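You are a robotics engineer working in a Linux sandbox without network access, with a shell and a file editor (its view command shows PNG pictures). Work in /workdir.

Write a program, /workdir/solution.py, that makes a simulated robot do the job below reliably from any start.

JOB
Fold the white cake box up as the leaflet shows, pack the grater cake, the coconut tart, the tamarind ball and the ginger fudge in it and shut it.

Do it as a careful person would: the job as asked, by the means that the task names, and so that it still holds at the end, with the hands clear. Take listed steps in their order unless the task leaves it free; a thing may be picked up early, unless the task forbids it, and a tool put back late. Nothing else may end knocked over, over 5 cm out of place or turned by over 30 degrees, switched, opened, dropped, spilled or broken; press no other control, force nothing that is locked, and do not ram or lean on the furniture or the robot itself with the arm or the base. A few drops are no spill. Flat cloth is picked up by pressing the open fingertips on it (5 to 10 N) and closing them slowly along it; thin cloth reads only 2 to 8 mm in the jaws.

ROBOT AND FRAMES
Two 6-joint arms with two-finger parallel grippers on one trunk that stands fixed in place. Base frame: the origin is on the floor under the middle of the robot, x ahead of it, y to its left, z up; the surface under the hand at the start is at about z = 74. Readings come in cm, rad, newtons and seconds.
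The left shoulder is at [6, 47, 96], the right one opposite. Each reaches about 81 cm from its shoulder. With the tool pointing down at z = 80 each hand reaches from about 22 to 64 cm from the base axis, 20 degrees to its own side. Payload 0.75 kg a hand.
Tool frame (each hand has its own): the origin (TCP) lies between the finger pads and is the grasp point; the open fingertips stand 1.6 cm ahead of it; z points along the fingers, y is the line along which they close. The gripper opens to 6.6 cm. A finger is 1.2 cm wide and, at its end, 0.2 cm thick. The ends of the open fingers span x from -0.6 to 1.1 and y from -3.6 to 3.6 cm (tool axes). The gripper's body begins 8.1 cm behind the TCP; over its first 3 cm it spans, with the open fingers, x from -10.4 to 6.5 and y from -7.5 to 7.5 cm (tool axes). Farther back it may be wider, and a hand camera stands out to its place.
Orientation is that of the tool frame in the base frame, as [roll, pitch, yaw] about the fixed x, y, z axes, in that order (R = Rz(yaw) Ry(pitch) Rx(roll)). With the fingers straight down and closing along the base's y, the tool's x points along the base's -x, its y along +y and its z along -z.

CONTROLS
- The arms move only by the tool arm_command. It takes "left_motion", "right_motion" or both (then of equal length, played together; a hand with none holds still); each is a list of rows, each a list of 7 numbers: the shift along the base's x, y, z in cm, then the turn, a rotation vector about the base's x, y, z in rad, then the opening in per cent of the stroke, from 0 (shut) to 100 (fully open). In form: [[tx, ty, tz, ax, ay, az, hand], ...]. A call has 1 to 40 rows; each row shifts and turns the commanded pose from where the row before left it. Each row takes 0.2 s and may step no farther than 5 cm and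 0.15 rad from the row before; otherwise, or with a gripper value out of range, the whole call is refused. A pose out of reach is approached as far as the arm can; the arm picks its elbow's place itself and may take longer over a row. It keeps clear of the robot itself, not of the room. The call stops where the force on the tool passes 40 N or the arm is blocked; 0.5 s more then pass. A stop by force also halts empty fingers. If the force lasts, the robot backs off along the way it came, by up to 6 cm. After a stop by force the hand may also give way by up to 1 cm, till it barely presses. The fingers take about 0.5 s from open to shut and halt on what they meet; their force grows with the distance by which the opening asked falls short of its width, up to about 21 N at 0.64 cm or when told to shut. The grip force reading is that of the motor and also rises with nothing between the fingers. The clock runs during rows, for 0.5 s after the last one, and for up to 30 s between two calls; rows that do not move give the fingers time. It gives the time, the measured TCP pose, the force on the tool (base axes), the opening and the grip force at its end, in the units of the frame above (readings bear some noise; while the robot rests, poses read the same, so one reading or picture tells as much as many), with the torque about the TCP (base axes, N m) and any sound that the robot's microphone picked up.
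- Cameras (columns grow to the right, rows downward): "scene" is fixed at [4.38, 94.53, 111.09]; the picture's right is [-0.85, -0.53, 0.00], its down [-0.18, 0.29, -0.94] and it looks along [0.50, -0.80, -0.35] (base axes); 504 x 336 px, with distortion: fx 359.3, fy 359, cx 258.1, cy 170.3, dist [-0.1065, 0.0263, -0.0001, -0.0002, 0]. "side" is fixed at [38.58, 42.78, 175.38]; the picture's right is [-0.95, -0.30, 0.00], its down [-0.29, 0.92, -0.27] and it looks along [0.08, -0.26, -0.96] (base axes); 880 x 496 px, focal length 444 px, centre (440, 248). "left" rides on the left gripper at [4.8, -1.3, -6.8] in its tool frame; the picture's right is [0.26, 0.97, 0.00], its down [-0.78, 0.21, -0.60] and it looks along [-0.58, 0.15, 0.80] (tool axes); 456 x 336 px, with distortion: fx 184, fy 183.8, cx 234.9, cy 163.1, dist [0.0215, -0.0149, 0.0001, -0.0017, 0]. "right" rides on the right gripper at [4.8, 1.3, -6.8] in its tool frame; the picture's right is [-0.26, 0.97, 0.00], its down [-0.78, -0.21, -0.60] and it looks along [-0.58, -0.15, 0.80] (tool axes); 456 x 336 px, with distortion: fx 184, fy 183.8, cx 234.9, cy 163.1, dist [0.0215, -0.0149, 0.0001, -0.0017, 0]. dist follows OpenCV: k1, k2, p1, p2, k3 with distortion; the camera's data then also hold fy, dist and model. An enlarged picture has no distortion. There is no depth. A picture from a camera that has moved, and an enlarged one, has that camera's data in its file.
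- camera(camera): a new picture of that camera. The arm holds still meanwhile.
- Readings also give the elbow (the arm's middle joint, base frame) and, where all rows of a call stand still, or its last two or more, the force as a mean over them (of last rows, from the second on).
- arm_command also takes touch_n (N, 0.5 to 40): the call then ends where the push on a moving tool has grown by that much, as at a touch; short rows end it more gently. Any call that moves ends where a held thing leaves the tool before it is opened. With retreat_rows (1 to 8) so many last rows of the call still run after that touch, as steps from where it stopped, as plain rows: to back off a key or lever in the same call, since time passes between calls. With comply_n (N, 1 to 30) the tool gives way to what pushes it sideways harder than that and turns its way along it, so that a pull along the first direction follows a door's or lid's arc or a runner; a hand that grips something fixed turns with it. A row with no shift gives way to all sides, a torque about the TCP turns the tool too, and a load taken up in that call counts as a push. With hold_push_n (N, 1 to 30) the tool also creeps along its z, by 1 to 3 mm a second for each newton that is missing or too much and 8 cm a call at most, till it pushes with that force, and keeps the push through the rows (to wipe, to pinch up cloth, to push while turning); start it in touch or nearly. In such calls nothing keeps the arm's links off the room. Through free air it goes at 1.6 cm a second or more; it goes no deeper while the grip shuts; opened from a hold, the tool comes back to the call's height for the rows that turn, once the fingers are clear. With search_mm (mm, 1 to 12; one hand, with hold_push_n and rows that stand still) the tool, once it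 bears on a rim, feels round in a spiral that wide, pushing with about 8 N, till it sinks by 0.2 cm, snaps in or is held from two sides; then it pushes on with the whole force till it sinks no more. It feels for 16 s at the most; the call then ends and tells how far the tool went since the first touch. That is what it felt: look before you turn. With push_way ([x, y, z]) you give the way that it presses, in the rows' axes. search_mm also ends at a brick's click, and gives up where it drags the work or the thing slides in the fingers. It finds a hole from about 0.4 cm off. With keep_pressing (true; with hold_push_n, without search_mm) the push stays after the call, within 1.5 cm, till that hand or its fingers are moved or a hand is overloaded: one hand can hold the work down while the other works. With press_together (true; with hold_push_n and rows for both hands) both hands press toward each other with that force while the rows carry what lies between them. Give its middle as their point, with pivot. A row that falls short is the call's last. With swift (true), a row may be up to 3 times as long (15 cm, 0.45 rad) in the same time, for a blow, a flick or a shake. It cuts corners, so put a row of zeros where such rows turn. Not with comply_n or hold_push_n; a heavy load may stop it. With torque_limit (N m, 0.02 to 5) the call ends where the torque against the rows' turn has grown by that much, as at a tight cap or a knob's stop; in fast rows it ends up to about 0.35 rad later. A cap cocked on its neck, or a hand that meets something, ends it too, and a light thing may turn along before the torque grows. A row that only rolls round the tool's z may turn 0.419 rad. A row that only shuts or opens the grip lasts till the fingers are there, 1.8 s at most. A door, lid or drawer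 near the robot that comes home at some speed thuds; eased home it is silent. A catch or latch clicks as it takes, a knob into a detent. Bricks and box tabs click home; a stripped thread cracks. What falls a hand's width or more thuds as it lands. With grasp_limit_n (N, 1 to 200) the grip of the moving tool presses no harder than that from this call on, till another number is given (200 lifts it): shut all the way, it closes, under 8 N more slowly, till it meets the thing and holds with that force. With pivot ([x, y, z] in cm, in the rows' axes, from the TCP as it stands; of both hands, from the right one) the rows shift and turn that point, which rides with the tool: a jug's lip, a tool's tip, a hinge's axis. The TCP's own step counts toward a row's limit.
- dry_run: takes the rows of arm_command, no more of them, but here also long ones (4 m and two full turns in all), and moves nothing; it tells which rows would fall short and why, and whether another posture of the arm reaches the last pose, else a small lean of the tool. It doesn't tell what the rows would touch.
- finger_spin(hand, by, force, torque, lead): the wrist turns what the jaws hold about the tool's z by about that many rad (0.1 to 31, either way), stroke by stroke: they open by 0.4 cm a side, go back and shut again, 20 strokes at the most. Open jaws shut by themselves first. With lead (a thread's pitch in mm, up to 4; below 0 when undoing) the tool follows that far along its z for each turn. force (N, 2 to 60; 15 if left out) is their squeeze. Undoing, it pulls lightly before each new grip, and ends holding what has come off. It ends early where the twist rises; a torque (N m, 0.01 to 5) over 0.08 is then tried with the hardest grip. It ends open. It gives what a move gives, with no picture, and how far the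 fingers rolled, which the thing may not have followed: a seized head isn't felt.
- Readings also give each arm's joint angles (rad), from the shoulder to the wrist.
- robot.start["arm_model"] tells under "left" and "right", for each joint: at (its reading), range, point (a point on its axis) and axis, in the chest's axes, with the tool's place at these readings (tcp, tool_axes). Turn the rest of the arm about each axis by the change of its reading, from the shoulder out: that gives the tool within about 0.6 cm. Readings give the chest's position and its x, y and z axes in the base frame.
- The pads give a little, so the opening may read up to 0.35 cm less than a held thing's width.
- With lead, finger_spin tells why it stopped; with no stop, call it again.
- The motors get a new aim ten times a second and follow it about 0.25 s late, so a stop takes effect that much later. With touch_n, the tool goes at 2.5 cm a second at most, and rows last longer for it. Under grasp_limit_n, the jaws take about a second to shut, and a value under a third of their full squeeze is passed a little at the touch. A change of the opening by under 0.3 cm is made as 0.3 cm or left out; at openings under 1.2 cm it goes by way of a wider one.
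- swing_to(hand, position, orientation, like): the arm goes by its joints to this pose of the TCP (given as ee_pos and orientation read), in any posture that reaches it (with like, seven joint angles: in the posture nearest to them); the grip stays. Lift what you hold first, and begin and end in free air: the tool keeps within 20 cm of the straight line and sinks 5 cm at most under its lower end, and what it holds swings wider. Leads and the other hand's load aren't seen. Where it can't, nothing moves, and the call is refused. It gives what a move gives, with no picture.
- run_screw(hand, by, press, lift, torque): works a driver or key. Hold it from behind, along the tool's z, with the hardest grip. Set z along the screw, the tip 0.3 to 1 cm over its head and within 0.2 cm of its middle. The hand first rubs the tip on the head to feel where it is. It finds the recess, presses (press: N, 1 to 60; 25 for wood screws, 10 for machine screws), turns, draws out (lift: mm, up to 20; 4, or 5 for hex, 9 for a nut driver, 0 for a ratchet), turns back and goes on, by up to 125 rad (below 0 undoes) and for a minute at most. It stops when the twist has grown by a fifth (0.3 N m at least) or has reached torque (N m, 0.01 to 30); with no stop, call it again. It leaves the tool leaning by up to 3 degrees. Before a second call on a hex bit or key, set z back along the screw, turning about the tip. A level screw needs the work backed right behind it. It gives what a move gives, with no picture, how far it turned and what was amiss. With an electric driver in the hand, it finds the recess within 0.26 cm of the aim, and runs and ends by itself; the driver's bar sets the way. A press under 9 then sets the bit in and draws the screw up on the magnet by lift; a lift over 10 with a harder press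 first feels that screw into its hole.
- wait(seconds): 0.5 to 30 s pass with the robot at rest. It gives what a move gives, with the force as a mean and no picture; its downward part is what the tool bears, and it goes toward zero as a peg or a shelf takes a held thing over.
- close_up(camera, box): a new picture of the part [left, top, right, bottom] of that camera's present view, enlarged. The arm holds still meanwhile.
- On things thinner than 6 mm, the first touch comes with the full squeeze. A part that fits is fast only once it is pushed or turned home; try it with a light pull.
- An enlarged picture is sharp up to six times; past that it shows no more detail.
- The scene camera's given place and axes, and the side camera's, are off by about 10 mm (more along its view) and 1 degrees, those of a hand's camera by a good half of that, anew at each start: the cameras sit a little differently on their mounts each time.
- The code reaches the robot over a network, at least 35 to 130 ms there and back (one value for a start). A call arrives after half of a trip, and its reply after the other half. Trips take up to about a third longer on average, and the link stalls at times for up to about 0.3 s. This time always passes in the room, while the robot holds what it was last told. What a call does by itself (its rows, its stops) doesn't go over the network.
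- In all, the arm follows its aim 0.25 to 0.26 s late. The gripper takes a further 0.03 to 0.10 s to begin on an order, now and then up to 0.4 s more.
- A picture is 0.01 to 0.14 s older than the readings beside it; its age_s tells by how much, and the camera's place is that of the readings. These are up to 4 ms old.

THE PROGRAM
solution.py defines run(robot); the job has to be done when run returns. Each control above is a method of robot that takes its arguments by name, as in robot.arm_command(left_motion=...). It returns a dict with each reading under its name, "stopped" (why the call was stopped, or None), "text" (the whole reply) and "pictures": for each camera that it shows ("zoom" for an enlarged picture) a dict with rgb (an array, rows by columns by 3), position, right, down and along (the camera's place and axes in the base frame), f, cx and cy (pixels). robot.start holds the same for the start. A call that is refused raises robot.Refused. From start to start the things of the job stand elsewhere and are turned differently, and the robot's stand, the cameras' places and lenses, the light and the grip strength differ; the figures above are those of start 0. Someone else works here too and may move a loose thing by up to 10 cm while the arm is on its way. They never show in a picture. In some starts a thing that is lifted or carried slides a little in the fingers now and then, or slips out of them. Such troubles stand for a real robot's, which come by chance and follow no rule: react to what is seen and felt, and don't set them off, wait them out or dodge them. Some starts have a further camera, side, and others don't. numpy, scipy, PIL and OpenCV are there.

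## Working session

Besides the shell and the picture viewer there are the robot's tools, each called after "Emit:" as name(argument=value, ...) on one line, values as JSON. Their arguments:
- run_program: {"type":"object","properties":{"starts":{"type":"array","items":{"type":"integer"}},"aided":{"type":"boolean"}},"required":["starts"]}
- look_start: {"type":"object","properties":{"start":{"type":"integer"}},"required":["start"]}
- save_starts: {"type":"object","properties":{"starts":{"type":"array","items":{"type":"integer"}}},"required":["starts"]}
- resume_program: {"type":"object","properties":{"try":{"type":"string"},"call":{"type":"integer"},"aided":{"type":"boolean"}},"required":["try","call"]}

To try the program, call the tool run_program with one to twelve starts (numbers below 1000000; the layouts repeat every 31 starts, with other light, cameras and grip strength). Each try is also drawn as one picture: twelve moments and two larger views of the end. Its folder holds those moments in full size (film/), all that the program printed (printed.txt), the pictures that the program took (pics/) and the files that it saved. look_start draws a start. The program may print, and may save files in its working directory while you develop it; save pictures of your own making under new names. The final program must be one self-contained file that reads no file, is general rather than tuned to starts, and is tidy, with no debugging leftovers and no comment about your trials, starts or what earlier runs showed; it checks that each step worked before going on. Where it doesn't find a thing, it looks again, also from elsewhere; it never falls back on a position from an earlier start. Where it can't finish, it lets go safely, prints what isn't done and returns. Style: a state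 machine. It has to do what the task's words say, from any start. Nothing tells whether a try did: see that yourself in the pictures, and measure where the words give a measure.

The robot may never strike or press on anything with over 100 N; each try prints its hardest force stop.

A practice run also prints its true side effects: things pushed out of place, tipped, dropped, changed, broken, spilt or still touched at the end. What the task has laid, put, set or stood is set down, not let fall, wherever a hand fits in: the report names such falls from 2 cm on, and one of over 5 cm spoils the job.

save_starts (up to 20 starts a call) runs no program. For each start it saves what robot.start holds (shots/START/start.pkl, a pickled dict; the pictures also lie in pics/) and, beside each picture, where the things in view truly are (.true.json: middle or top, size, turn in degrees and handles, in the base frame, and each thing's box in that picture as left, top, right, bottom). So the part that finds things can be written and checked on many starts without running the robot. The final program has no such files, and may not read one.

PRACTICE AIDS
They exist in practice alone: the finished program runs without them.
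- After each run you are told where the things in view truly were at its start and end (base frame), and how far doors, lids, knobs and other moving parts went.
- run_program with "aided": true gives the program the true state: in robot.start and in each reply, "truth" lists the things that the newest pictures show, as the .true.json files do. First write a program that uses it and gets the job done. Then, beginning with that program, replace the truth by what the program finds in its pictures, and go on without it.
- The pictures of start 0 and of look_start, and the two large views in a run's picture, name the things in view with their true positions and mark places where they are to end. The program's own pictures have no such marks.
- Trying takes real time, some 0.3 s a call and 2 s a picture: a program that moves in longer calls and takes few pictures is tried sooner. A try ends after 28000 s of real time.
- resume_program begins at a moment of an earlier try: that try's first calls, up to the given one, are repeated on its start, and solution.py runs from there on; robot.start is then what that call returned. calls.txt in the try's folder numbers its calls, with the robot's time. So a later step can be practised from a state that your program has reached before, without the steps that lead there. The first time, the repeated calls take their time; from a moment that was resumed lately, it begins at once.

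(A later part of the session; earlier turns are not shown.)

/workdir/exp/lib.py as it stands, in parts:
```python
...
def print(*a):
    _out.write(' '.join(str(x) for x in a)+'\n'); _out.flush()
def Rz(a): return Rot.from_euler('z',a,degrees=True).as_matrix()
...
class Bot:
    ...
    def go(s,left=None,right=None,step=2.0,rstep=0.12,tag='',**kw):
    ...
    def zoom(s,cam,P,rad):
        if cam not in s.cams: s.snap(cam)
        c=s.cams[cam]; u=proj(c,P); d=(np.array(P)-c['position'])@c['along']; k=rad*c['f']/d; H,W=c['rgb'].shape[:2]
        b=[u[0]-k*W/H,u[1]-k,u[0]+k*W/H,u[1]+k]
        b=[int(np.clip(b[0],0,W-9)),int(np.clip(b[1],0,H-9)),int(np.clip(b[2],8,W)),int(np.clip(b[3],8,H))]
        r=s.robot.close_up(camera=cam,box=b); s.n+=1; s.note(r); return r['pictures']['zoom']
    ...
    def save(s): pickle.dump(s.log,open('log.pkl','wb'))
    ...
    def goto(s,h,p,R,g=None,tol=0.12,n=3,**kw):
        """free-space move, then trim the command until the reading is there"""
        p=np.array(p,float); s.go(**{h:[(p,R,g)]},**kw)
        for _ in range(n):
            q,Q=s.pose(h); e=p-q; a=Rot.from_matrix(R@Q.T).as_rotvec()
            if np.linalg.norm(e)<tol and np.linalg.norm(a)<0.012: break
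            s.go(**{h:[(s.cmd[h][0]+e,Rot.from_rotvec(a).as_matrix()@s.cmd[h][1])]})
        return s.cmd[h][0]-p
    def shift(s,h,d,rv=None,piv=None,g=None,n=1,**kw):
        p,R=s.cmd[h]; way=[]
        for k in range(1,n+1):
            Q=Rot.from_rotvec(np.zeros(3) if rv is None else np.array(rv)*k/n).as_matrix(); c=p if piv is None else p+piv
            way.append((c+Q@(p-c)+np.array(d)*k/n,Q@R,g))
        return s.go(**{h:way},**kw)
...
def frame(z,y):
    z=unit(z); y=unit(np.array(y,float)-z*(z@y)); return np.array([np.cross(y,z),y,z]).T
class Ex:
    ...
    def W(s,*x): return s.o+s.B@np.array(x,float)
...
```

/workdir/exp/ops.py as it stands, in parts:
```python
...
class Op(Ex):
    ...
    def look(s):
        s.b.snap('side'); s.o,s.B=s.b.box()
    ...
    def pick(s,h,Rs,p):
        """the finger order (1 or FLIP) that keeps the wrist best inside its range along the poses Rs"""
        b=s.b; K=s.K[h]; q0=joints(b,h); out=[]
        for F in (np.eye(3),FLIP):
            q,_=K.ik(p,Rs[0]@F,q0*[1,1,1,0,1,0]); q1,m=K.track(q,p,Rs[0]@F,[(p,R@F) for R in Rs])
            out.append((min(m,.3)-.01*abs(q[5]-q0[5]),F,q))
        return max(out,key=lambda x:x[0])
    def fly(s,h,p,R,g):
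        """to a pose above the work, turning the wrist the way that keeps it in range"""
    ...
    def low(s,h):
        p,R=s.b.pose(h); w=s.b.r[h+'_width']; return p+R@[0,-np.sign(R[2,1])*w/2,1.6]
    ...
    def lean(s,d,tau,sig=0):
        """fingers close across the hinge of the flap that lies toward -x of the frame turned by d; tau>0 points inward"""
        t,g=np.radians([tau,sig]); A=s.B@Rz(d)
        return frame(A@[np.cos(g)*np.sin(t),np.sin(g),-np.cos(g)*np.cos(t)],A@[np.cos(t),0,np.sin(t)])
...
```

```bash
cd /workdir && ls && cat exp/lib.py && cat exp/arm.py
```

```text
__pycache__
exp
mk.sh
pics
runs
shots
solution.py
start0
tools
view
import numpy as np, pickle, os, time
from scipy.spatial.transform import Rotation as Rot
np.set_printoptions(precision=2,suppress=True,linewidth=200)
_out=open('out.txt','w')
def print(*a):
    _out.write(' '.join(str(x) for x in a)+'\n'); _out.flush()
def Rz(a): return Rot.from_euler('z',a,degrees=True).as_matrix()
def Rx(a): return Rot.from_euler('x',a,degrees=True).as_matrix()
def Ry(a): return Rot.from_euler('y',a,degrees=True).as_matrix()
DOWN=np.diag([-1.,1,-1])
def proj(c,P):
    q=np.asarray(P,float)-c['position']; z=q@c['along']; x=q@c['right']/z; y=q@c['down']/z
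    if 'dist' in c:
        k1,k2,p1,p2,k3=c['dist']; r=x*x+y*y; g=1+k1*r+k2*r*r+k3*r**3
        x,y=x*g+2*p1*x*y+p2*(r+2*x*x), y*g+p1*(r+2*y*y)+2*p2*x*y
    return np.stack([c['f']*x+c['cx'],c.get('fy',c['f'])*y+c['cy']],-1)
class Bot:
    def __init__(s,robot,state=None):
        s.robot=robot; s.r=robot.start; s.cams=dict(robot.start.get('pictures',{})); s.log=[]
        s.cmd={h:s.pose(h) for h in('left','right')}; s.grip={h:min(100,s.r[h+'_width']/6.6*100) for h in s.cmd}
        s.verbose=False; s.T={}; s.note(robot.start); s.n=0
    def note(s,r):
        for t in r.get('truth',[]): s.T[t['name'].replace('white cake box','box').replace('box ','')]=t
        s.seen=[t['name'].replace('white cake box','box').replace('box ','') for t in r.get('truth',[])]
        s.log.append({k:v for k,v in r.items() if k!='pictures'})
        for c,p in r.get('pictures',{}).items():
            if c!='zoom': s.cams[c]=p
    def pose(s,h): return np.array(s.r[h+'_ee_pos'],float),Rot.from_euler('xyz',s.r[h+'_orientation']).as_matrix()
    def rows(s,h,way,step=2.0,rstep=0.12):
        p,R=s.cmd[h]; g=s.grip[h]; out=[]
        for w in way:
            q=p if w[0] is None else np.array(w[0],float); Q=R if w[1] is None else w[1]; G=g if len(w)<3 or w[2] is None else w[2]
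            rv=Rot.from_matrix(Q@R.T).as_rotvec(); n=int(max(1,np.ceil(np.linalg.norm(q-p)/step),np.ceil(np.linalg.norm(rv)/rstep),w[3] if len(w)>3 else 1))
            for k in range(n): out.append([*((q-p)/n),*(rv/n),g+(G-g)*(k+1)/n])
            p,R,g=q,Q,G
        return out,(p,R),g
    def go(s,left=None,right=None,step=2.0,rstep=0.12,tag='',**kw):
        M={}
        for h,w in(('left',left),('right',right)):
            if w: M[h],s.cmd[h],s.grip[h]=s.rows(h,w,step,rstep)
        n=max(len(m) for m in M.values())
        for h,m in M.items(): m+= [[0]*6+[s.grip[h]]]*(n-len(m))
        for k in range(0,n,40):
            r=s.robot.arm_command(**{h+'_motion':[[float(x) for x in row] for row in m[k:k+40]] for h,m in M.items()},**kw); s.n+=1
            s.r=r; s.note(r)
            if r['stopped']: break
        for h in M:
            p,R=s.pose(h)
            if s.verbose or r['stopped']: print(s.n,tag,h,'t',r['time_s'],'p',p,'err',p-s.cmd[h][0],'rerr',np.degrees(Rot.from_matrix(R@s.cmd[h][1].T).as_rotvec()),'F',r[h+'_ft_force'],'w',r[h+'_width'],r[h+'_grasp_force'],r['stopped'] or '')
            short=[l for l in r['text'].split('\n') if l.startswith(h+' hand out of reach')]
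            if short: print(s.n,short[0])
            if r['stopped'] or short: s.cmd[h]=(p,R)
        return r
    def zoom(s,cam,P,rad):
        if cam not in s.cams: s.snap(cam)
        c=s.cams[cam]; u=proj(c,P); d=(np.array(P)-c['position'])@c['along']; k=rad*c['f']/d; H,W=c['rgb'].shape[:2]
        b=[u[0]-k*W/H,u[1]-k,u[0]+k*W/H,u[1]+k]
        b=[int(np.clip(b[0],0,W-9)),int(np.clip(b[1],0,H-9)),int(np.clip(b[2],8,W)),int(np.clip(b[3],8,H))]
        r=s.robot.close_up(camera=cam,box=b); s.n+=1; s.note(r); return r['pictures']['zoom']
    def snap(s,cam):
        r=s.robot.camera(camera=cam); s.n+=1; s.note(r); return r['pictures'][cam]
    def angles(s): return {n:s.T[n]['now'] for n in s.seen if 'now' in s.T[n] and abs(s.T[n]['now'])>0.4}
    def box(s):
        b=s.T['box']; return np.array([*b['centre'][:2],74.0]),Rz(b['yaw'])
    def save(s): pickle.dump(s.log,open('log.pkl','wb'))
    def dry(s,h,way):
        rows,_,_=s.rows(h,way,step=99,rstep=99)
        return s.robot.dry_run(**{h+'_motion':[[float(x) for x in r] for r in rows]})
    def goto(s,h,p,R,g=None,tol=0.12,n=3,**kw):
        """free-space move, then trim the command until the reading is there"""
        p=np.array(p,float); s.go(**{h:[(p,R,g)]},**kw)
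        for _ in range(n):
            q,Q=s.pose(h); e=p-q; a=Rot.from_matrix(R@Q.T).as_rotvec()
            if np.linalg.norm(e)<tol and np.linalg.norm(a)<0.012: break
            s.go(**{h:[(s.cmd[h][0]+e,Rot.from_rotvec(a).as_matrix()@s.cmd[h][1])]})
        return s.cmd[h][0]-p
    def shift(s,h,d,rv=None,piv=None,g=None,n=1,**kw):
        p,R=s.cmd[h]; way=[]
        for k in range(1,n+1):
            Q=Rot.from_rotvec(np.zeros(3) if rv is None else np.array(rv)*k/n).as_matrix(); c=p if piv is None else p+piv
            way.append((c+Q@(p-c)+np.array(d)*k/n,Q@R,g))
        return s.go(**{h:way},**kw)
    def press(s,h,F,step=0.25):
        for _ in range(16):
            f=s.r[h+'_ft_force'][2]
            if f>F-1.5: break
            s.shift(h,[0,0,-np.clip((F-f)/30,0.1,0.5)])
def tool(direction,tilt,roll=0):
    return Rz(direction)@Ry(-tilt)@Rz(roll)@DOWN
def rotv(v,deg): return Rot.from_rotvec(np.array(v,float)*np.radians(deg)).as_matrix()
def unit(v): v=np.array(v,float); return v/np.linalg.norm(v)
def frame(z,y):
    z=unit(z); y=unit(np.array(y,float)-z*(z@y)); return np.array([np.cross(y,z),y,z]).T
class Ex:
    def __init__(s,robot,h='left'):
        s.b=Bot(robot); s.h=h; s.b.snap('side'); s.o,s.B=s.b.box(); s.robot=robot
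    def W(s,*x): return s.o+s.B@np.array(x,float)
    def rep(s,t='',pic=None,h=None):
        b=s.b; h=h or s.h; b.zoom('side',s.W(0,5,2),24); A=b.angles(); p,R=b.pose(h); s.o,s.B=b.box(); T=b.T['box']
        print(b.n,t,'t',b.r['time_s'],'w',b.r[h+'_width'],'p',(s.B.T@(p-s.o)).round(1),'F',b.r[h+'_ft_force'],T['centre'],T['yaw'],T['tilt'],{k.replace('left ','L').replace('right ','R'):round(v) for k,v in A.items() if abs(v)>2.5})
        if pic: b.zoom('scene',s.W(0,0,4),pic)
    def turn(s,P,a,deg,d=(0,0,0),g=None,**kw):
        """turn the hand about the line through P along a (world), with a further shift d"""
        b=s.b; return b.shift(s.h,d,np.array(a)*np.radians(deg),np.array(P)-b.pose(s.h)[0],g=g,n=int(abs(deg)/5)+1,**kw)
    def grip(s,g,n=2): s.b.shift(s.h,[0,0,0],g=g,n=n)
    def back(s,d): s.b.shift(s.h,-d*s.b.cmd[s.h][1][:,2],n=int(abs(d)/2)+1)
    def drag(s,X,Y,d,F=10):
        b=s.b; W=s.W
        b.go(left=[(W(X,Y,7),DOWN,0)],step=3); b.go(left=[(W(X,Y,2),DOWN,0)]); b.press('left',F)
        b.shift('left',[*d,0],n=int(np.linalg.norm(d)/1)+1); b.shift('left',[0,0,6]); s.rep('drag',h='left')
    def place(s,c,yaw,tol=.6):
        A=Rz(yaw); pts=[(0,-16.5),(0,31.8)]
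        for k in range(6):
            err=[(np.r_[c,74]+A@[*p,0]-s.W(*p,0))[:2] for p in pts]
            w=[np.linalg.norm(err[0])/tol,abs(err[1]@A[:2,0])/3]; i=int(np.argmax(w))
            if w[i]<1: break
            b=s.b; X,Y=pts[i]; d=err[i]
            b.go(left=[(s.W(X,Y,7),DOWN,0)],step=3); b.go(left=[(s.W(X,Y,2),DOWN,0)]); b.press('left',10)
            goal=b.pose('left')[0][:2]+d
            for j in range(3):
                d=goal-b.pose('left')[0][:2]
                if np.linalg.norm(d)>.3: b.shift('left',[*d,0],n=int(np.linalg.norm(d)/1.5)+1)
            b.shift('left',[*(b.pose('left')[0]-b.cmd['left'][0])[:2]*.7,0]); b.shift('left',[0,0,6]); s.rep('drag',h='left')
class Kin:
    """closed form inverse kinematics from arm_model"""
    def __init__(s,model,chest):
        k=[0,1,3,4,5,6]
        s.at=np.array(model['at'])[k]; s.lo,s.hi=np.array(model['range'])[k].T
        s.ax=np.array([unit(a) for a in np.array(model['axis'])[k]])
        pt=np.array(model['point'])[k]+chest; s.S,E,Wc=pt[1],pt[2],pt[4]
        u,_,v=np.linalg.svd(np.array(model['tool_axes']).T); s.R0=u@v
        s.off=s.R0.T@(np.array(model['tcp'])+chest-Wc)
        s.l1,s.l2=np.linalg.norm(E-s.S),np.linalg.norm(Wc-E); s.ref=s.place(Wc)
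        s.F=frame(s.ax[3],s.ax[4])
    def place(s,Wc):
        d=Wc-s.S; n=np.linalg.norm(d)
        a=np.arccos(np.clip((s.l1**2+n*n-s.l2**2)/(2*s.l1*n),-1,1)); g=np.arccos(np.clip((s.l1**2+s.l2**2-n*n)/(2*s.l1*s.l2),-1,1))
        return np.array([np.arctan2(d[1],d[0])*s.ax[0,2],-np.arcsin(d[2]/n)-a,-g])
    def ik(s,p,R,near):
        Wc=p-R@s.off; d=s.place(Wc)-s.ref
        A=np.eye(3)
        for i in range(3): A=A@Rot.from_rotvec(s.ax[i]*d[i]).as_matrix()
        M=s.F.T@A.T@R@s.R0.T@Rot.from_rotvec(s.ax[4]*s.at[4]).as_matrix()@s.F
        a,b,c=np.arctan2(M[1,2],M[0,2]),np.arccos(np.clip(M[2,2],-1,1)),np.arctan2(M[2,1],-M[2,0])
        best=None
        for w in ((a,b,c),(a+np.pi,-b,c+np.pi)):
            q=np.r_[s.at[:3]+d,s.at[3]+w[0],w[1],s.at[5]+w[2]]
            for i in (3,5): q[i]+=2*np.pi*np.round((near[i]-q[i])/(2*np.pi))
            if best is None or np.abs(q-near).sum()<np.abs(best-near).sum(): best=q
        return best,s.l1+s.l2-np.linalg.norm(Wc-s.S)
    def track(s,q,p,R,way):
        """follow straight moves; gives the end joints and the least margin (rad)"""
        worst=9.
        for w in way:
            P,Q=w[0],w[1]; rv=Rot.from_matrix(Q@R.T).as_rotvec(); n=int(max(np.linalg.norm(P-p)/3,np.linalg.norm(rv)/.15))+1
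            for k in range(1,n+1):
                q,slack=s.ik(p+(P-p)*k/n,Rot.from_rotvec(rv*k/n).as_matrix()@R,q)
                worst=min(worst,(q-s.lo).min(),(s.hi-q).min(),slack/3,abs(q[4])+.05)
            p,R=P,Q
        return q,worst
FLIP=np.diag([-1.,-1,1])
def joints(b,h): return np.array(b.r[h+'_joint angles'])[[0,1,3,4,5,6]]
```

```bash
cd /workdir && cat exp/ops.py && cat exp/e20.py && cat mk.sh tools/out.sh tools/show.py
```

```text
FL={ # name: (frame turn, hinge distance, length, place along the hinge, truth parts)
 'Ls':(0,8.15,4.9,0,['left side']),'Rs':(180,8.15,4.9,0,['right side']),
 'Lw':(0,7.66,4.1,23,['left lid wing']),'Rw':(180,7.66,4.1,-23,['right lid wing']),
 'flap':(270,29.86,3.97,0,['lid flap','lid']),'inner':(90,13.9,4.97,0,['inner wall','wall top']),
 'Lfe':(90,8.33,5.94,10.3,['left front ear']),'Rfe':(90,8.33,5.94,-10.3,['right front ear']),
 'Lbe':(270,8.33,5.59,-10.3,['left back ear']),'Rbe':(270,8.33,5.59,10.3,['right back ear'])}
class Op(Ex):
    def __init__(s,robot):
        Ex.__init__(s,robot,'left'); st=robot.start
        if 'arm_model' not in st: st=MODEL
        s.K={h:Kin(st['arm_model'][h],np.array(st['chest position'])) for h in('left','right')}
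    def look(s):
        s.b.snap('side'); s.o,s.B=s.b.box()
    def say(s,t,h='left',cam=None):
        b=s.b
        if cam: b.snap(cam)
        T=b.T['box']; o,B=b.box(); p,R=b.pose(h)
        print(' ',b.n,t,'t',b.r['time_s'],h[0],'w',b.r[h+'_width'],b.r[h+'_grasp_force'],'tip',(B.T@(p+1.6*R[:,2]-o)).round(1),'F',(B.T@b.r[h+'_ft_force']).round(),T['centre'],T['yaw'],T['tilt'],{k.replace('left ','L').replace('right ','R'):round(v) for k,v in b.angles().items() if abs(v)>2.5} if cam else '')
    def pick(s,h,Rs,p):
        """the finger order (1 or FLIP) that keeps the wrist best inside its range along the poses Rs"""
        b=s.b; K=s.K[h]; q0=joints(b,h); out=[]
        for F in (np.eye(3),FLIP):
            q,_=K.ik(p,Rs[0]@F,q0*[1,1,1,0,1,0]); q1,m=K.track(q,p,Rs[0]@F,[(p,R@F) for R in Rs])
            out.append((min(m,.3)-.01*abs(q[5]-q0[5]),F,q))
        return max(out,key=lambda x:x[0])
    def fly(s,h,p,R,g):
        """to a pose above the work, turning the wrist the way that keeps it in range"""
        b=s.b; p0,R0=b.cmd[h]; q0=joints(b,h); best=None
        rv=Rot.from_matrix(R@R0.T).as_rotvec(); a=np.linalg.norm(rv)+1e-9
        for t in (1,-1):
            M=Rot.from_rotvec(rv/2 if t>0 else rv/a*(a-2*np.pi)/2).as_matrix()@R0
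            w=[((p0+p)/2,M,g),(p,R,g)]; q1,m=s.K[h].track(q0,p0,R0,w)
            if best is None or (m>best[0] and best[0]<.05): best=(m,w)
        if best[0]<.05: print('fly margin',best[0])
        b.go(**{h:best[1]},step=3.5,rstep=.14)
    def hold_front(s,X=0,Y=-16.5,tilt=35,F=10):
        b=s.b; P=s.W(X,Y,0); d=np.degrees(np.arctan2(P[1]+47,P[0]-6)); R=tool(d,tilt,0)
        s.fly('right',P+[0,0,9]-1.6*R[:,2],R,0); b.goto('right',P+[0,0,1.2]-1.6*R[:,2],R)
        b.go(right=[(None,None,None,10)],hold_push_n=F,push_way=[0,0,-1],keep_pressing=True); s.say('hold','right')
    def right_off(s):
        b=s.b; b.cmd['right']=b.pose('right'); b.shift('right',[0,0,8],n=3); p,R=b.cmd['right']
        s.fly('right',np.array([32,-15,95.]),DOWN,100)
    def low(s,h):
        p,R=s.b.pose(h); w=s.b.r[h+'_width']; return p+R@[0,-np.sign(R[2,1])*w/2,1.6]
    def lift_lid(s,top=42,over=1.5,lean=20,N=4):
        b=s.b; h='left'; s.look()
        yaw=b.T['box']['yaw']; R=tool(yaw-90,lean,90); m,F,q=s.pick(h,[R],s.W(0,35,3)); R=R@F
        lo=R@[0,-np.sign(R[2,1])*3.3,1.6]
        def say(t,cam=None): s.say('%s low %s'%(t,(s.B.T@(s.low(h)-s.o)).round(2)),cam=cam)
        s.fly(h,s.W(0,35.3,7)-lo,R,100); b.goto(h,s.W(0,35.1,.8)-lo,R)
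        b.shift(h,[0,0,-1.0],n=4); say('table')
        b.shift(h,s.B@[0,-1.27,0],n=4); say('near')
        for k in range(3): b.shift(h,s.B@[0,-over/3,0],n=2); say('edge',cam='left' if k==2 else None)
        a=0
        for t in (3,7,12,18,25,33,top):
            d=s.B@[0,np.cos(np.radians(t))-np.cos(np.radians(a)),np.sin(np.radians(t))-np.sin(np.radians(a))]*20.2
            u=s.B@[0,-np.cos(np.radians(a+t)/2),-np.sin(np.radians(a+t)/2)]
            b.shift(h,d,n=6,hold_push_n=N,push_way=[float(x) for x in u]); say(t,cam='side'); a=t
        b.shift(h,s.B@[0,4,-5],n=5); b.shift(h,s.B@[0,5,0],n=3); say('off',cam='side')
    def lean(s,d,tau,sig=0):
        """fingers close across the hinge of the flap that lies toward -x of the frame turned by d; tau>0 points inward"""
        t,g=np.radians([tau,sig]); A=s.B@Rz(d)
        return frame(A@[np.cos(g)*np.sin(t),np.sin(g),-np.cos(g)*np.cos(t)],A@[np.cos(t),0,np.sin(t)])
    def hold_base(s,X=-3,Y=2,F=10):
        b=s.b; R=s.lean(0,0); m,Fl,q=s.pick('left',[R],s.W(X,Y,2)); R=R@Fl
        s.fly('left',s.W(X,Y,11),R,0); b.goto('left',s.W(X,Y,2.8),R)
        b.go(left=[(None,None,None,8)],hold_push_n=F,keep_pressing=True); s.say('hold')
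    def lift_front(s,X=-3,tau=35,sig=-8,over=1.8,N=5,top=35):
        b=s.b; h='right'; s.look(); R=s.lean(90,tau,sig); m,F,q=s.pick(h,[R],s.W(X,-17,3)); R=R@F; print('margin',m)
        lo=R@[0,-np.sign(R[2,1])*3.3,1.6]
        def say(t,cam=None): s.say('%s low %s'%(t,(s.B.T@(s.low(h)-s.o)).round(2)),h,cam=cam)
        s.fly(h,s.W(X,-20.5,8)-lo,R,100); b.goto(h,s.W(X,-20.3,2)-lo,R); say('over')
        b.go(right=[(None,None,None,10)],hold_push_n=4,push_way=[0,0,-1]); say('table')
        b.shift(h,s.B@[0,1.4,0],n=4); say('near')
        for k in range(3): b.shift(h,s.B@[0,over/3,0],n=2); say('edge',cam='right' if k==2 else None)
        a=0
        for t in (5,12,20,28,top):
            d=s.B@[0,-np.cos(np.radians(t))+np.cos(np.radians(a)),np.sin(np.radians(t))-np.sin(np.radians(a))]*10.2
            u=s.B@[0,np.cos(np.radians(a+t)/2),-np.sin(np.radians(a+t)/2)]
            b.shift(h,d,n=6,hold_push_n=N,push_way=[float(x) for x in u]); say(t,cam='side'); a=t
        b.shift(h,s.B@[0,-5,0],n=5); say('off',cam='side')
def run(robot):
    e=Op(robot); b=e.b
    b.shift('left',[0,0,8],n=3); e.hold_base(); e.lift_front()
    b.save()
#!/bin/bash
cd /workdir && cat exp/lib.py exp/arm.py exp/model0.py exp/ops.py "$@" > solution.py && python3 -m py_compile solution.py
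#!/bin/bash
cat $(ls -d /workdir/runs/* | tail -${1:-1} | head -1)/out.txt
import sys,os,glob; sys.path.insert(0,'/workdir/tools')
from mont import *
# usage: show.py run cols gain scale [ids...]
run=sorted(glob.glob('/workdir/runs/%s*'%sys.argv[1]))[-1] if sys.argv[1]!='last' else sorted(glob.glob('/workdir/runs/*'))[-1]
cols=int(sys.argv[2]); gain=float(sys.argv[3]); W=int(sys.argv[4]); ids=sys.argv[5:]
fs=[f for f in sorted(glob.glob(run+'/pics/*.png')) if not os.path.basename(f).startswith('000')]
if ids:
    sel=[]
    for i in ids:
        if '-' in i and i[0].isdigit():
            a,b=map(int,i.split('-')); sel+=[f for f in fs if a<=int(os.path.basename(f).split('_')[0])<=b]
        elif i.isdigit(): sel+=[f for f in fs if int(os.path.basename(f).split('_')[0])==int(i)]
        else: sel+=[f for f in fs if i in os.path.basename(f)]
    fs=sel
ims=[]
for f in fs:
    im=np.array(Image.open(f).convert('RGB')); k=min(W/im.shape[1],W*0.667/im.shape[0]); im=cv2.resize(im,None,fx=k,fy=k,interpolation=cv2.INTER_AREA if k<1 else cv2.INTER_CUBIC)
    ims.append((255*(im/255.)**(1/gain)).astype('u1'))
Image.fromarray(mont(ims,cols,[os.path.basename(f)[:-4] for f in fs])).save('/workdir/view/a.png'); print(run,len(fs))
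```

Emit:
resume_program(try="036_start0", call=77, aided=true)

```text
start 0: the program ran to its end; ended at 113 s after 30 calls; force stops 0; side effects: sweet box is still touched; picture: runs/037_start0/film.png
truly, at the start (base frame, cm): white cake box middle [41.0, 19.8, 74.1], turned 17.0 degrees; grater cake middle [45.0, -8.2, 75.5], turned -69.0 degrees; white cake box inside top [41.0, 19.9, 74.3], turned 17.0 degrees; coconut tart middle [47.3, -15.9, 75.4], turned -73.0 degrees; tamarind ball middle [53.0, -5.7, 75.7], turned -73.0 degrees; ginger fudge middle [55.4, -13.4, 75.4], turned 7.0 degrees; white cake box left side middle [30.9, 16.7, 74.1], turned to 0.0 degrees (shut 90.0, open 0.0); white cake box left front ear middle [34.1, 5.9, 74.1], turned to -0.0 degrees (shut 90.0, open 0.0); white cake box front wall middle [44.2, 9.1, 74.1], turned to -0.0 degrees (shut 90.0, open 0.0); white cake box wall top middle [45.0, 6.4, 74.1], turned to -0.0 degrees (shut 90.0, open 0.0); white cake box left back ear middle [27.7, 27.3, 74.1], turned to 0.0 degrees (shut 90.0, open 0.0); cooling tray middle [50.2, -10.8, 74.6], turned -73.0 degrees; white cake box inner wall middle [45.8, 3.8, 74.1], turned to 0.0 degrees (shut 90.0, open 0.0); white cake box back wall middle [37.9, 30.4, 74.1], turned to -0.0 degrees (shut 90.0, open 0.0); white cake box right side middle [51.2, 22.8, 74.1], turned to 0.0 degrees (shut 90.0, open 0.0); white cake box right front ear middle [54.4, 12.0, 74.1], turned to -0.0 degrees (shut 90.0, open 0.0)
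truly, at the end (base frame, cm): white cake box middle [42.0, 26.7, 74.1], turned 14.0 degrees; grater cake middle [45.0, -8.2, 75.5], turned -69.0 degrees; white cake box inside top [42.0, 26.9, 74.3], turned 14.0 degrees; coconut tart middle [47.3, -15.9, 75.4], turned -73.0 degrees; tamarind ball middle [53.0, -5.7, 75.7], turned -73.0 degrees; ginger fudge middle [55.4, -13.4, 75.4], turned 7.0 degrees; white cake box inner wall middle [46.1, 10.7, 75.0], turned to 2.0 degrees (shut 90.0, open 0.0); white cake box left side middle [31.7, 24.1, 74.2], turned to 0.1 degrees (shut 90.0, open 0.0); white cake box wall top middle [45.5, 13.3, 74.3], turned to 13.5 degrees (shut 90.0, open 0.0); white cake box back wall middle [39.2, 37.5, 74.1], turned to 0.0 degrees (shut 90.0, open 0.0); white cake box front wall middle [44.8, 16.0, 74.2], turned to 0.3 degrees (shut 90.0, open 0.0); white cake box left front ear middle [34.6, 13.2, 74.2], turned to 0.2 degrees (shut 90.0, open 0.0); white cake box left back ear middle [29.0, 34.8, 74.2], turned to 0.1 degrees (shut 90.0, open 0.0); white cake box right side middle [52.3, 29.4, 74.2], turned to 0.0 degrees (shut 90.0, open 0.0); white cake box right back ear middle [49.5, 40.1, 74.2], turned to 0.2 degrees (shut 90.0, open 0.0); white cake box right front ear middle [55.1, 18.5, 74.2], turned to 0.2 degrees (shut 90.0, open 0.0)
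truly, parts that move: white cake box left side turns from 90 (shut) to 0 (open) degrees: 0 at the start, 0 to 0.1 on the way, 0.1 at the end; white cake box left front ear turns from 90 (shut) to 0 (open) degrees: -0 at the start, -0 to 0.2 on the way, 0.2 at the end; white cake box front wall turns from 90 (shut) to 0 (open) degrees: -0 at the start, -0 to 2.7 on the way, 0.3 at the end; white cake box wall top turns from 90 (shut) to 0 (open) degrees: -0 at the start, -0.1 to 23.8 on the way, 13.5 at the end; white cake box left back ear turns from 90 (shut) to 0 (open) degrees: 0 at the start, 0 to 0.1 on the way, 0.1 at the end; white cake box inner wall turns from 90 (shut) to 0 (open) degrees: 0 at the start, 0 to 16.7 on the way, 2 at the end; white cake box back wall turns from 90 (shut) to 0 (open) degrees: -0 at the start, -1 to -0 on the way, 0 at the end; white cake box right side turns from 90 (shut) to 0 (open) degrees: 0 at the start, 0 to 0 on the way, 0 at the end
```

```bash
cd /workdir && tools/out.sh; ls pics start0 start0/pics
```

```text
  6 hold t 89.0 l w 0.0 15.1 tip [-3.1  2.   0.3] F [ 3. -1. 10.] [41.8, 26.1, 74.1] 12.0 0 
margin 0.13170138845265378
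  12 over low [ -3.01 -20.16   1.97] t 94.8 r w 6.6 0.1 tip [ -3.  -17.4   3.8] F [-1. -2.  2.] [41.8, 26.1, 74.1] 12.0 0 
  13 table low [ -3.09 -20.09   0.33] t 97.4 r w 6.6 0.0 tip [ -3.1 -17.4   2.2] F [-8. -7.  8.] [41.8, 26.1, 74.1] 12.0 0 
  14 near low [ -2.51 -19.14   0.33] t 98.8 r w 6.6 0.3 tip [ -2.5 -16.4   2.2] F [-14. -14.   9.] [41.8, 26.1, 74.1] 12.0 0 
  15 edge low [ -2.43 -18.7    0.37] t 99.7 r w 6.6 0.1 tip [ -2.4 -16.    2.3] F [-13. -14.   9.] [41.8, 26.1, 74.1] 12.0 0 
  16 edge low [ -2.11 -18.51   0.37] t 100.8 r w 6.6 0.1 tip [ -2.4 -15.9   2.3] F [-17. -20.  13.] [41.8, 26.2, 74.1] 13.0 0 
  18 edge low [ -1.81 -18.39   0.38] t 101.7 r w 6.6 0.0 tip [ -2.2 -15.9   2.3] F [-20. -24.  14.] [41.9, 26.4, 74.1] 13.0 0 {}
  20 5 low [ -1.79 -18.35   0.4 ] t 103.7 r w 6.6 0.2 tip [ -2.2 -15.8   2.2] F [-16. -23.   8.] [41.9, 26.4, 74.1] 13.0 0 {}
  22 12 low [ -1.65 -18.26   0.72] t 105.5 r w 6.6 0.0 tip [ -2.1 -15.8   2.5] F [-12. -21.   3.] [41.9, 26.5, 74.1] 13.0 0 {}
  24 20 low [ -1.35 -18.11   1.34] t 107.3 r w 6.6 0.2 tip [ -2.1 -15.7   3.1] F [ -9. -19.   0.] [42.0, 26.6, 74.1] 14.0 0 {'inner wall': 3, 'wall top': 3}
  26 28 low [ -1.24 -16.61   4.38] t 109.2 r w 6.6 0.0 tip [ -2.3 -14.4   6.2] F [-14. -21.   5.] [42.0, 26.8, 74.1] 15.0 0 {'inner wall': 17, 'wall top': 24, 'front wall': 3}
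  28 35 low [ -2.75 -13.83   5.92] t 111.0 r w 6.6 0.1 tip [ -3.5 -11.6   7.8] F [-21. -16.   4.] [42.0, 26.7, 74.1] 14.0 0 {'wall top': 14}
  30 off low [ -3.68 -19.09   2.49] t 112.7 r w 6.6 0.1 tip [ -4.5 -16.7   4.3] F [18. 13. -5.] [42.0, 26.7, 74.1] 14.0 0 {'wall top': 14}
pics:

start0:
pics

start0/pics:
000_left.json
000_left.png
000_right.json
000_right.png
000_scene.json
000_scene.png
000_side.json
000_side.png
```

View /workdir/runs/037_start0/film.png

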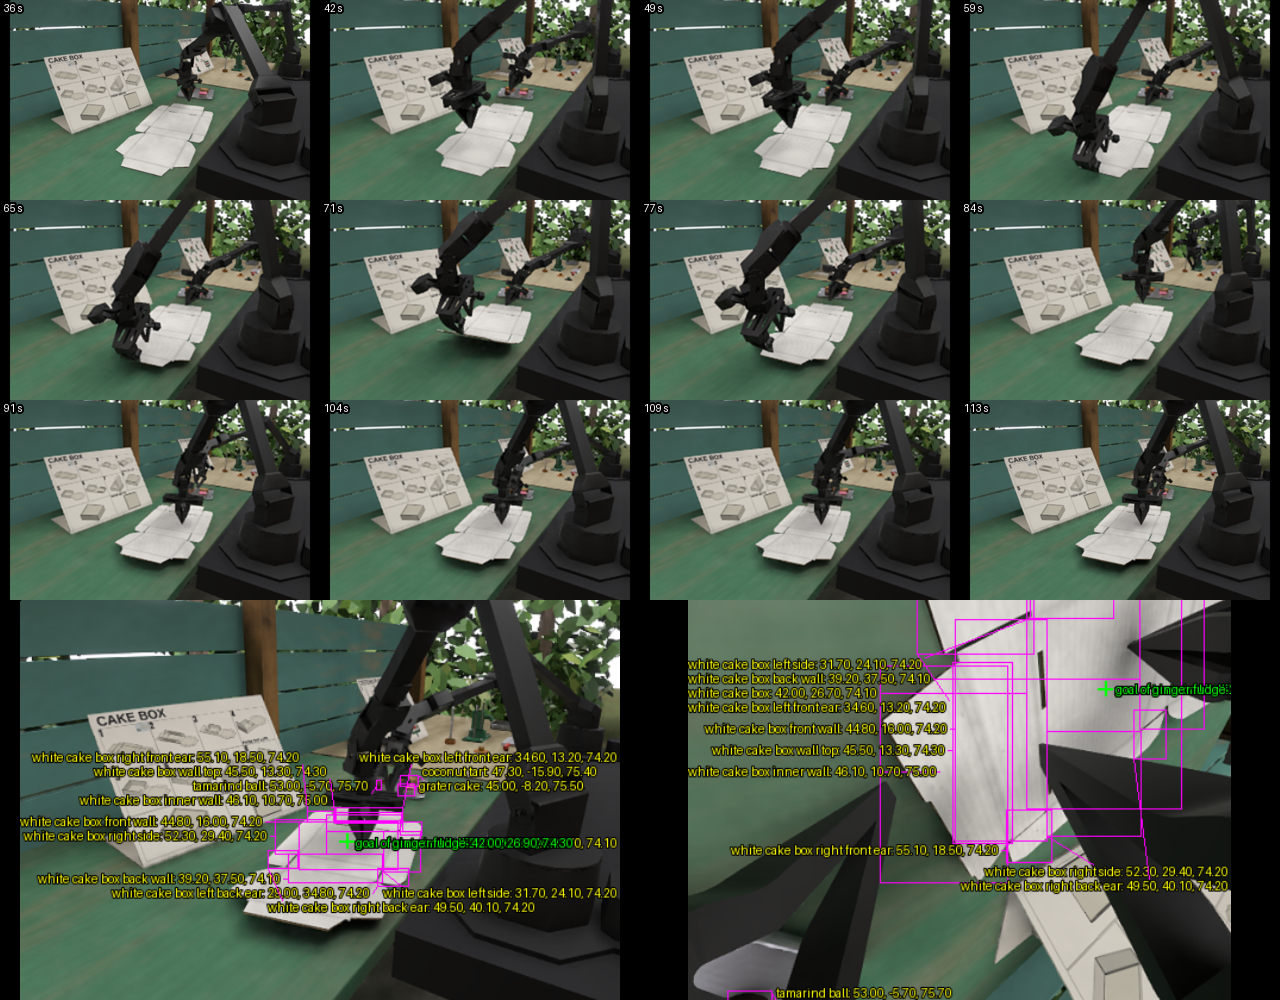

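```bash
cd /workdir && cat tools/layouts.py | head -30; python3 tools/layouts.py | head -40; ls view exp
```

```text
import json,glob,numpy as np,pickle
L={}
for i in range(31):
    T={}
    for f in glob.glob(f'/workdir/shots/{i}/pics/000_*.true.json'):
        d=json.load(open(f)); d=d if isinstance(d,list) else d.get('things',d)
        for t in d: T[t['name']]=t
    L[i]=T
if __name__=='__main__':
    print(sorted(L[0]))
    for i,T in L.items():
        g=lambda n:(np.round(T[n].get('centre',T[n].get('top'))[:2]).tolist(),T[n].get('yaw')) if n in T else None
        print(i,'box',g('white cake box'),'tray',g('cooling tray'),[(n,g(n)) for n in T if 'leaf' in n or 'stand' in n])
['coconut tart', 'cooling tray', 'ginger fudge', 'grater cake', 'tamarind ball', 'white cake box', 'white cake box back wall', 'white cake box front wall', 'white cake box inner wall', 'white cake box inside', 'white cake box left back ear', 'white cake box left front ear', 'white cake box left side', 'white cake box right front ear', 'white cake box right side', 'white cake box wall top']
0 box ([41.0, 20.0], 17.0) tray ([50.0, -11.0], -73.0) []
1 box ([51.0, 27.0], 15.0) tray None []
2 box ([38.0, 21.0], -33.0) tray None []
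3 box ([52.0, 31.0], -27.0) tray ([50.0, -4.0], -142.0) []
4 box ([48.0, 30.0], -20.0) tray None []
5 box ([54.0, 34.0], 160.0) tray None []
6 box ([40.0, 28.0], 16.0) tray ([48.0, -10.0], 66.0) []
7 box ([52.0, 26.0], 1.0) tray ([50.0, -6.0], -13.0) []
8 box ([42.0, 31.0], 4.0) tray ([46.0, -3.0], -157.0) []
9 box ([47.0, 28.0], -4.0) tray ([46.0, -4.0], -177.0) []
10 box ([48.0, 29.0], 35.0) tray ([44.0, -4.0], -137.0) []
11 box ([52.0, 42.0], 10.0) tray None []
12 box ([50.0, 24.0], -4.0) tray ([48.0, -8.0], -169.0) []
13 box ([54.0, 34.0], 2.0) tray ([46.0, -2.0], -52.0) []
14 box ([56.0, 34.0], 9.0) tray ([49.0, -12.0], -145.0) []
15 box ([45.0, 21.0], -8.0) tray None []
16 box ([52.0, 32.0], -10.0) tray ([45.0, -3.0], 148.0) []
17 box ([40.0, 37.0], -8.0) tray ([53.0, -0.0], 152.0) [('leaflet', ([70.0, 41.0], -98.0))]
18 box ([53.0, 35.0], -8.0) tray ([50.0, -3.0], -164.0) []
19 box ([54.0, 26.0], -25.0) tray ([50.0, -8.0], 66.0) []
20 box ([46.0, 30.0], -17.0) tray ([48.0, -11.0], -142.0) []
21 box ([48.0, 34.0], -22.0) tray None []
22 box ([52.0, 23.0], 17.0) tray None []
23 box ([39.0, 32.0], -6.0) tray ([41.0, -2.0], -178.0) []
24 box ([40.0, 27.0], -22.0) tray ([52.0, -6.0], -49.0) []
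25 box ([37.0, 28.0], -19.0) tray ([46.0, -8.0], -49.0) []
26 box ([38.0, 24.0], -13.0) tray ([52.0, -11.0], -170.0) []
27 box ([48.0, 33.0], 6.0) tray None []
28 box ([46.0, 29.0], -19.0) tray ([47.0, -6.0], -112.0) []
29 box ([51.0, 35.0], -6.0) tray ([49.0, -11.0], 115.0) []
30 box ([41.0, 26.0], -13.0) tray ([47.0, -11.0], 65.0) []
exp:
arm.py
e1.py
e10.py
e11.py
e12.py
e13.py
e14.py
e15.py
e16.py
e17.py
e18.py
e19.py
e2.py
e20.py
e3.py
e4.py
e5.py
e6.py
e7.py
e8.py
e9.py
kin.py
lib.py
model0.py
ops.py

view:
a.png
b.png
m_left.png
m_right.png
m_scene.png
m_side.png
```

```bash
cd /workdir && tail -3 runs/037_start0/calls.txt | cut -c1-200
cat >> exp/ops.py <<'E'
    def grab_front(s,X=0,tau=45,sig=0,Y0=-21,Y1=-15.8):
        b=s.b; h='right'; s.look(); R=s.lean(90,tau,sig); m,F,q=s.pick(h,[R],s.W(X,-17,3)); R=R@F; print('margin',m)
        n=R[:,1]*np.sign(R[2,1]); tcp=lambda lo,w: lo+n*w/2-1.6*R[:,2]
        def say(t,cam=None): s.say('%s low %s'%(t,(s.B.T@(s.low(h)-s.o)).round(2)),h,cam=cam)
        s.fly(h,tcp(s.W(X,Y0,4),5),R,76); b.goto(h,tcp(s.W(X,Y0,1.5),5),R); say('over')
        b.go(right=[(None,None,None,8)],hold_push_n=3,push_way=[0,0,-1]); say('table')
        for k in range(2):
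            d=s.W(X,Y1,0)-s.low(h); d[2]=0
            if np.linalg.norm(d)>.4: b.shift(h,d,n=int(np.linalg.norm(d)*2)+1); say('under',cam='right')
        b.shift(h,-n*2.3+[0,0,1.0],g=0,n=6); say('shut',cam='right')
    def flap_pose(s,d,Yf,F,sig=0,H=8.15):
        """gives pose(u,z,tau,w): the hand whose outer finger's tip is u outside the hinge at height z"""
        A=s.B@Rz(d); o=s.o.copy(); B=s.B.copy()
        def pose(u,z,tau,w):
            t,g=np.radians([tau,sig]); zz=A@[np.cos(g)*np.sin(t),np.sin(g),-np.cos(g)*np.cos(t)]; n=A@[np.cos(t),0,np.sin(t)]
            return (o+A@[-H-u,Yf,z]+n*w/2-1.6*zz,frame(zz,n)@F,w/6.6*100)
        return pose
E
cat > exp/e21.py <<'E'
def run(robot):
    e=Op(robot); b=e.b
    e.grab_front()
    b.cmd['left']=b.pose('left'); b.shift('left',[0,0,10],n=3)
    b.shift('right',[0,0,6],n=6); e.say('ramp','right',cam='side'); print({k:v['centre'] for k,v in b.T.items() if 'centre' in v and ('side' in k or 'ear' in k or 'wall' in k)})
    b.zoom('scene',e.W(0,0,4),20)
    b.save()
E
./mk.sh exp/e21.py
```

```text
105 111.1 s camera
106 112.7 s arm_command
107 112.7 s camera
```

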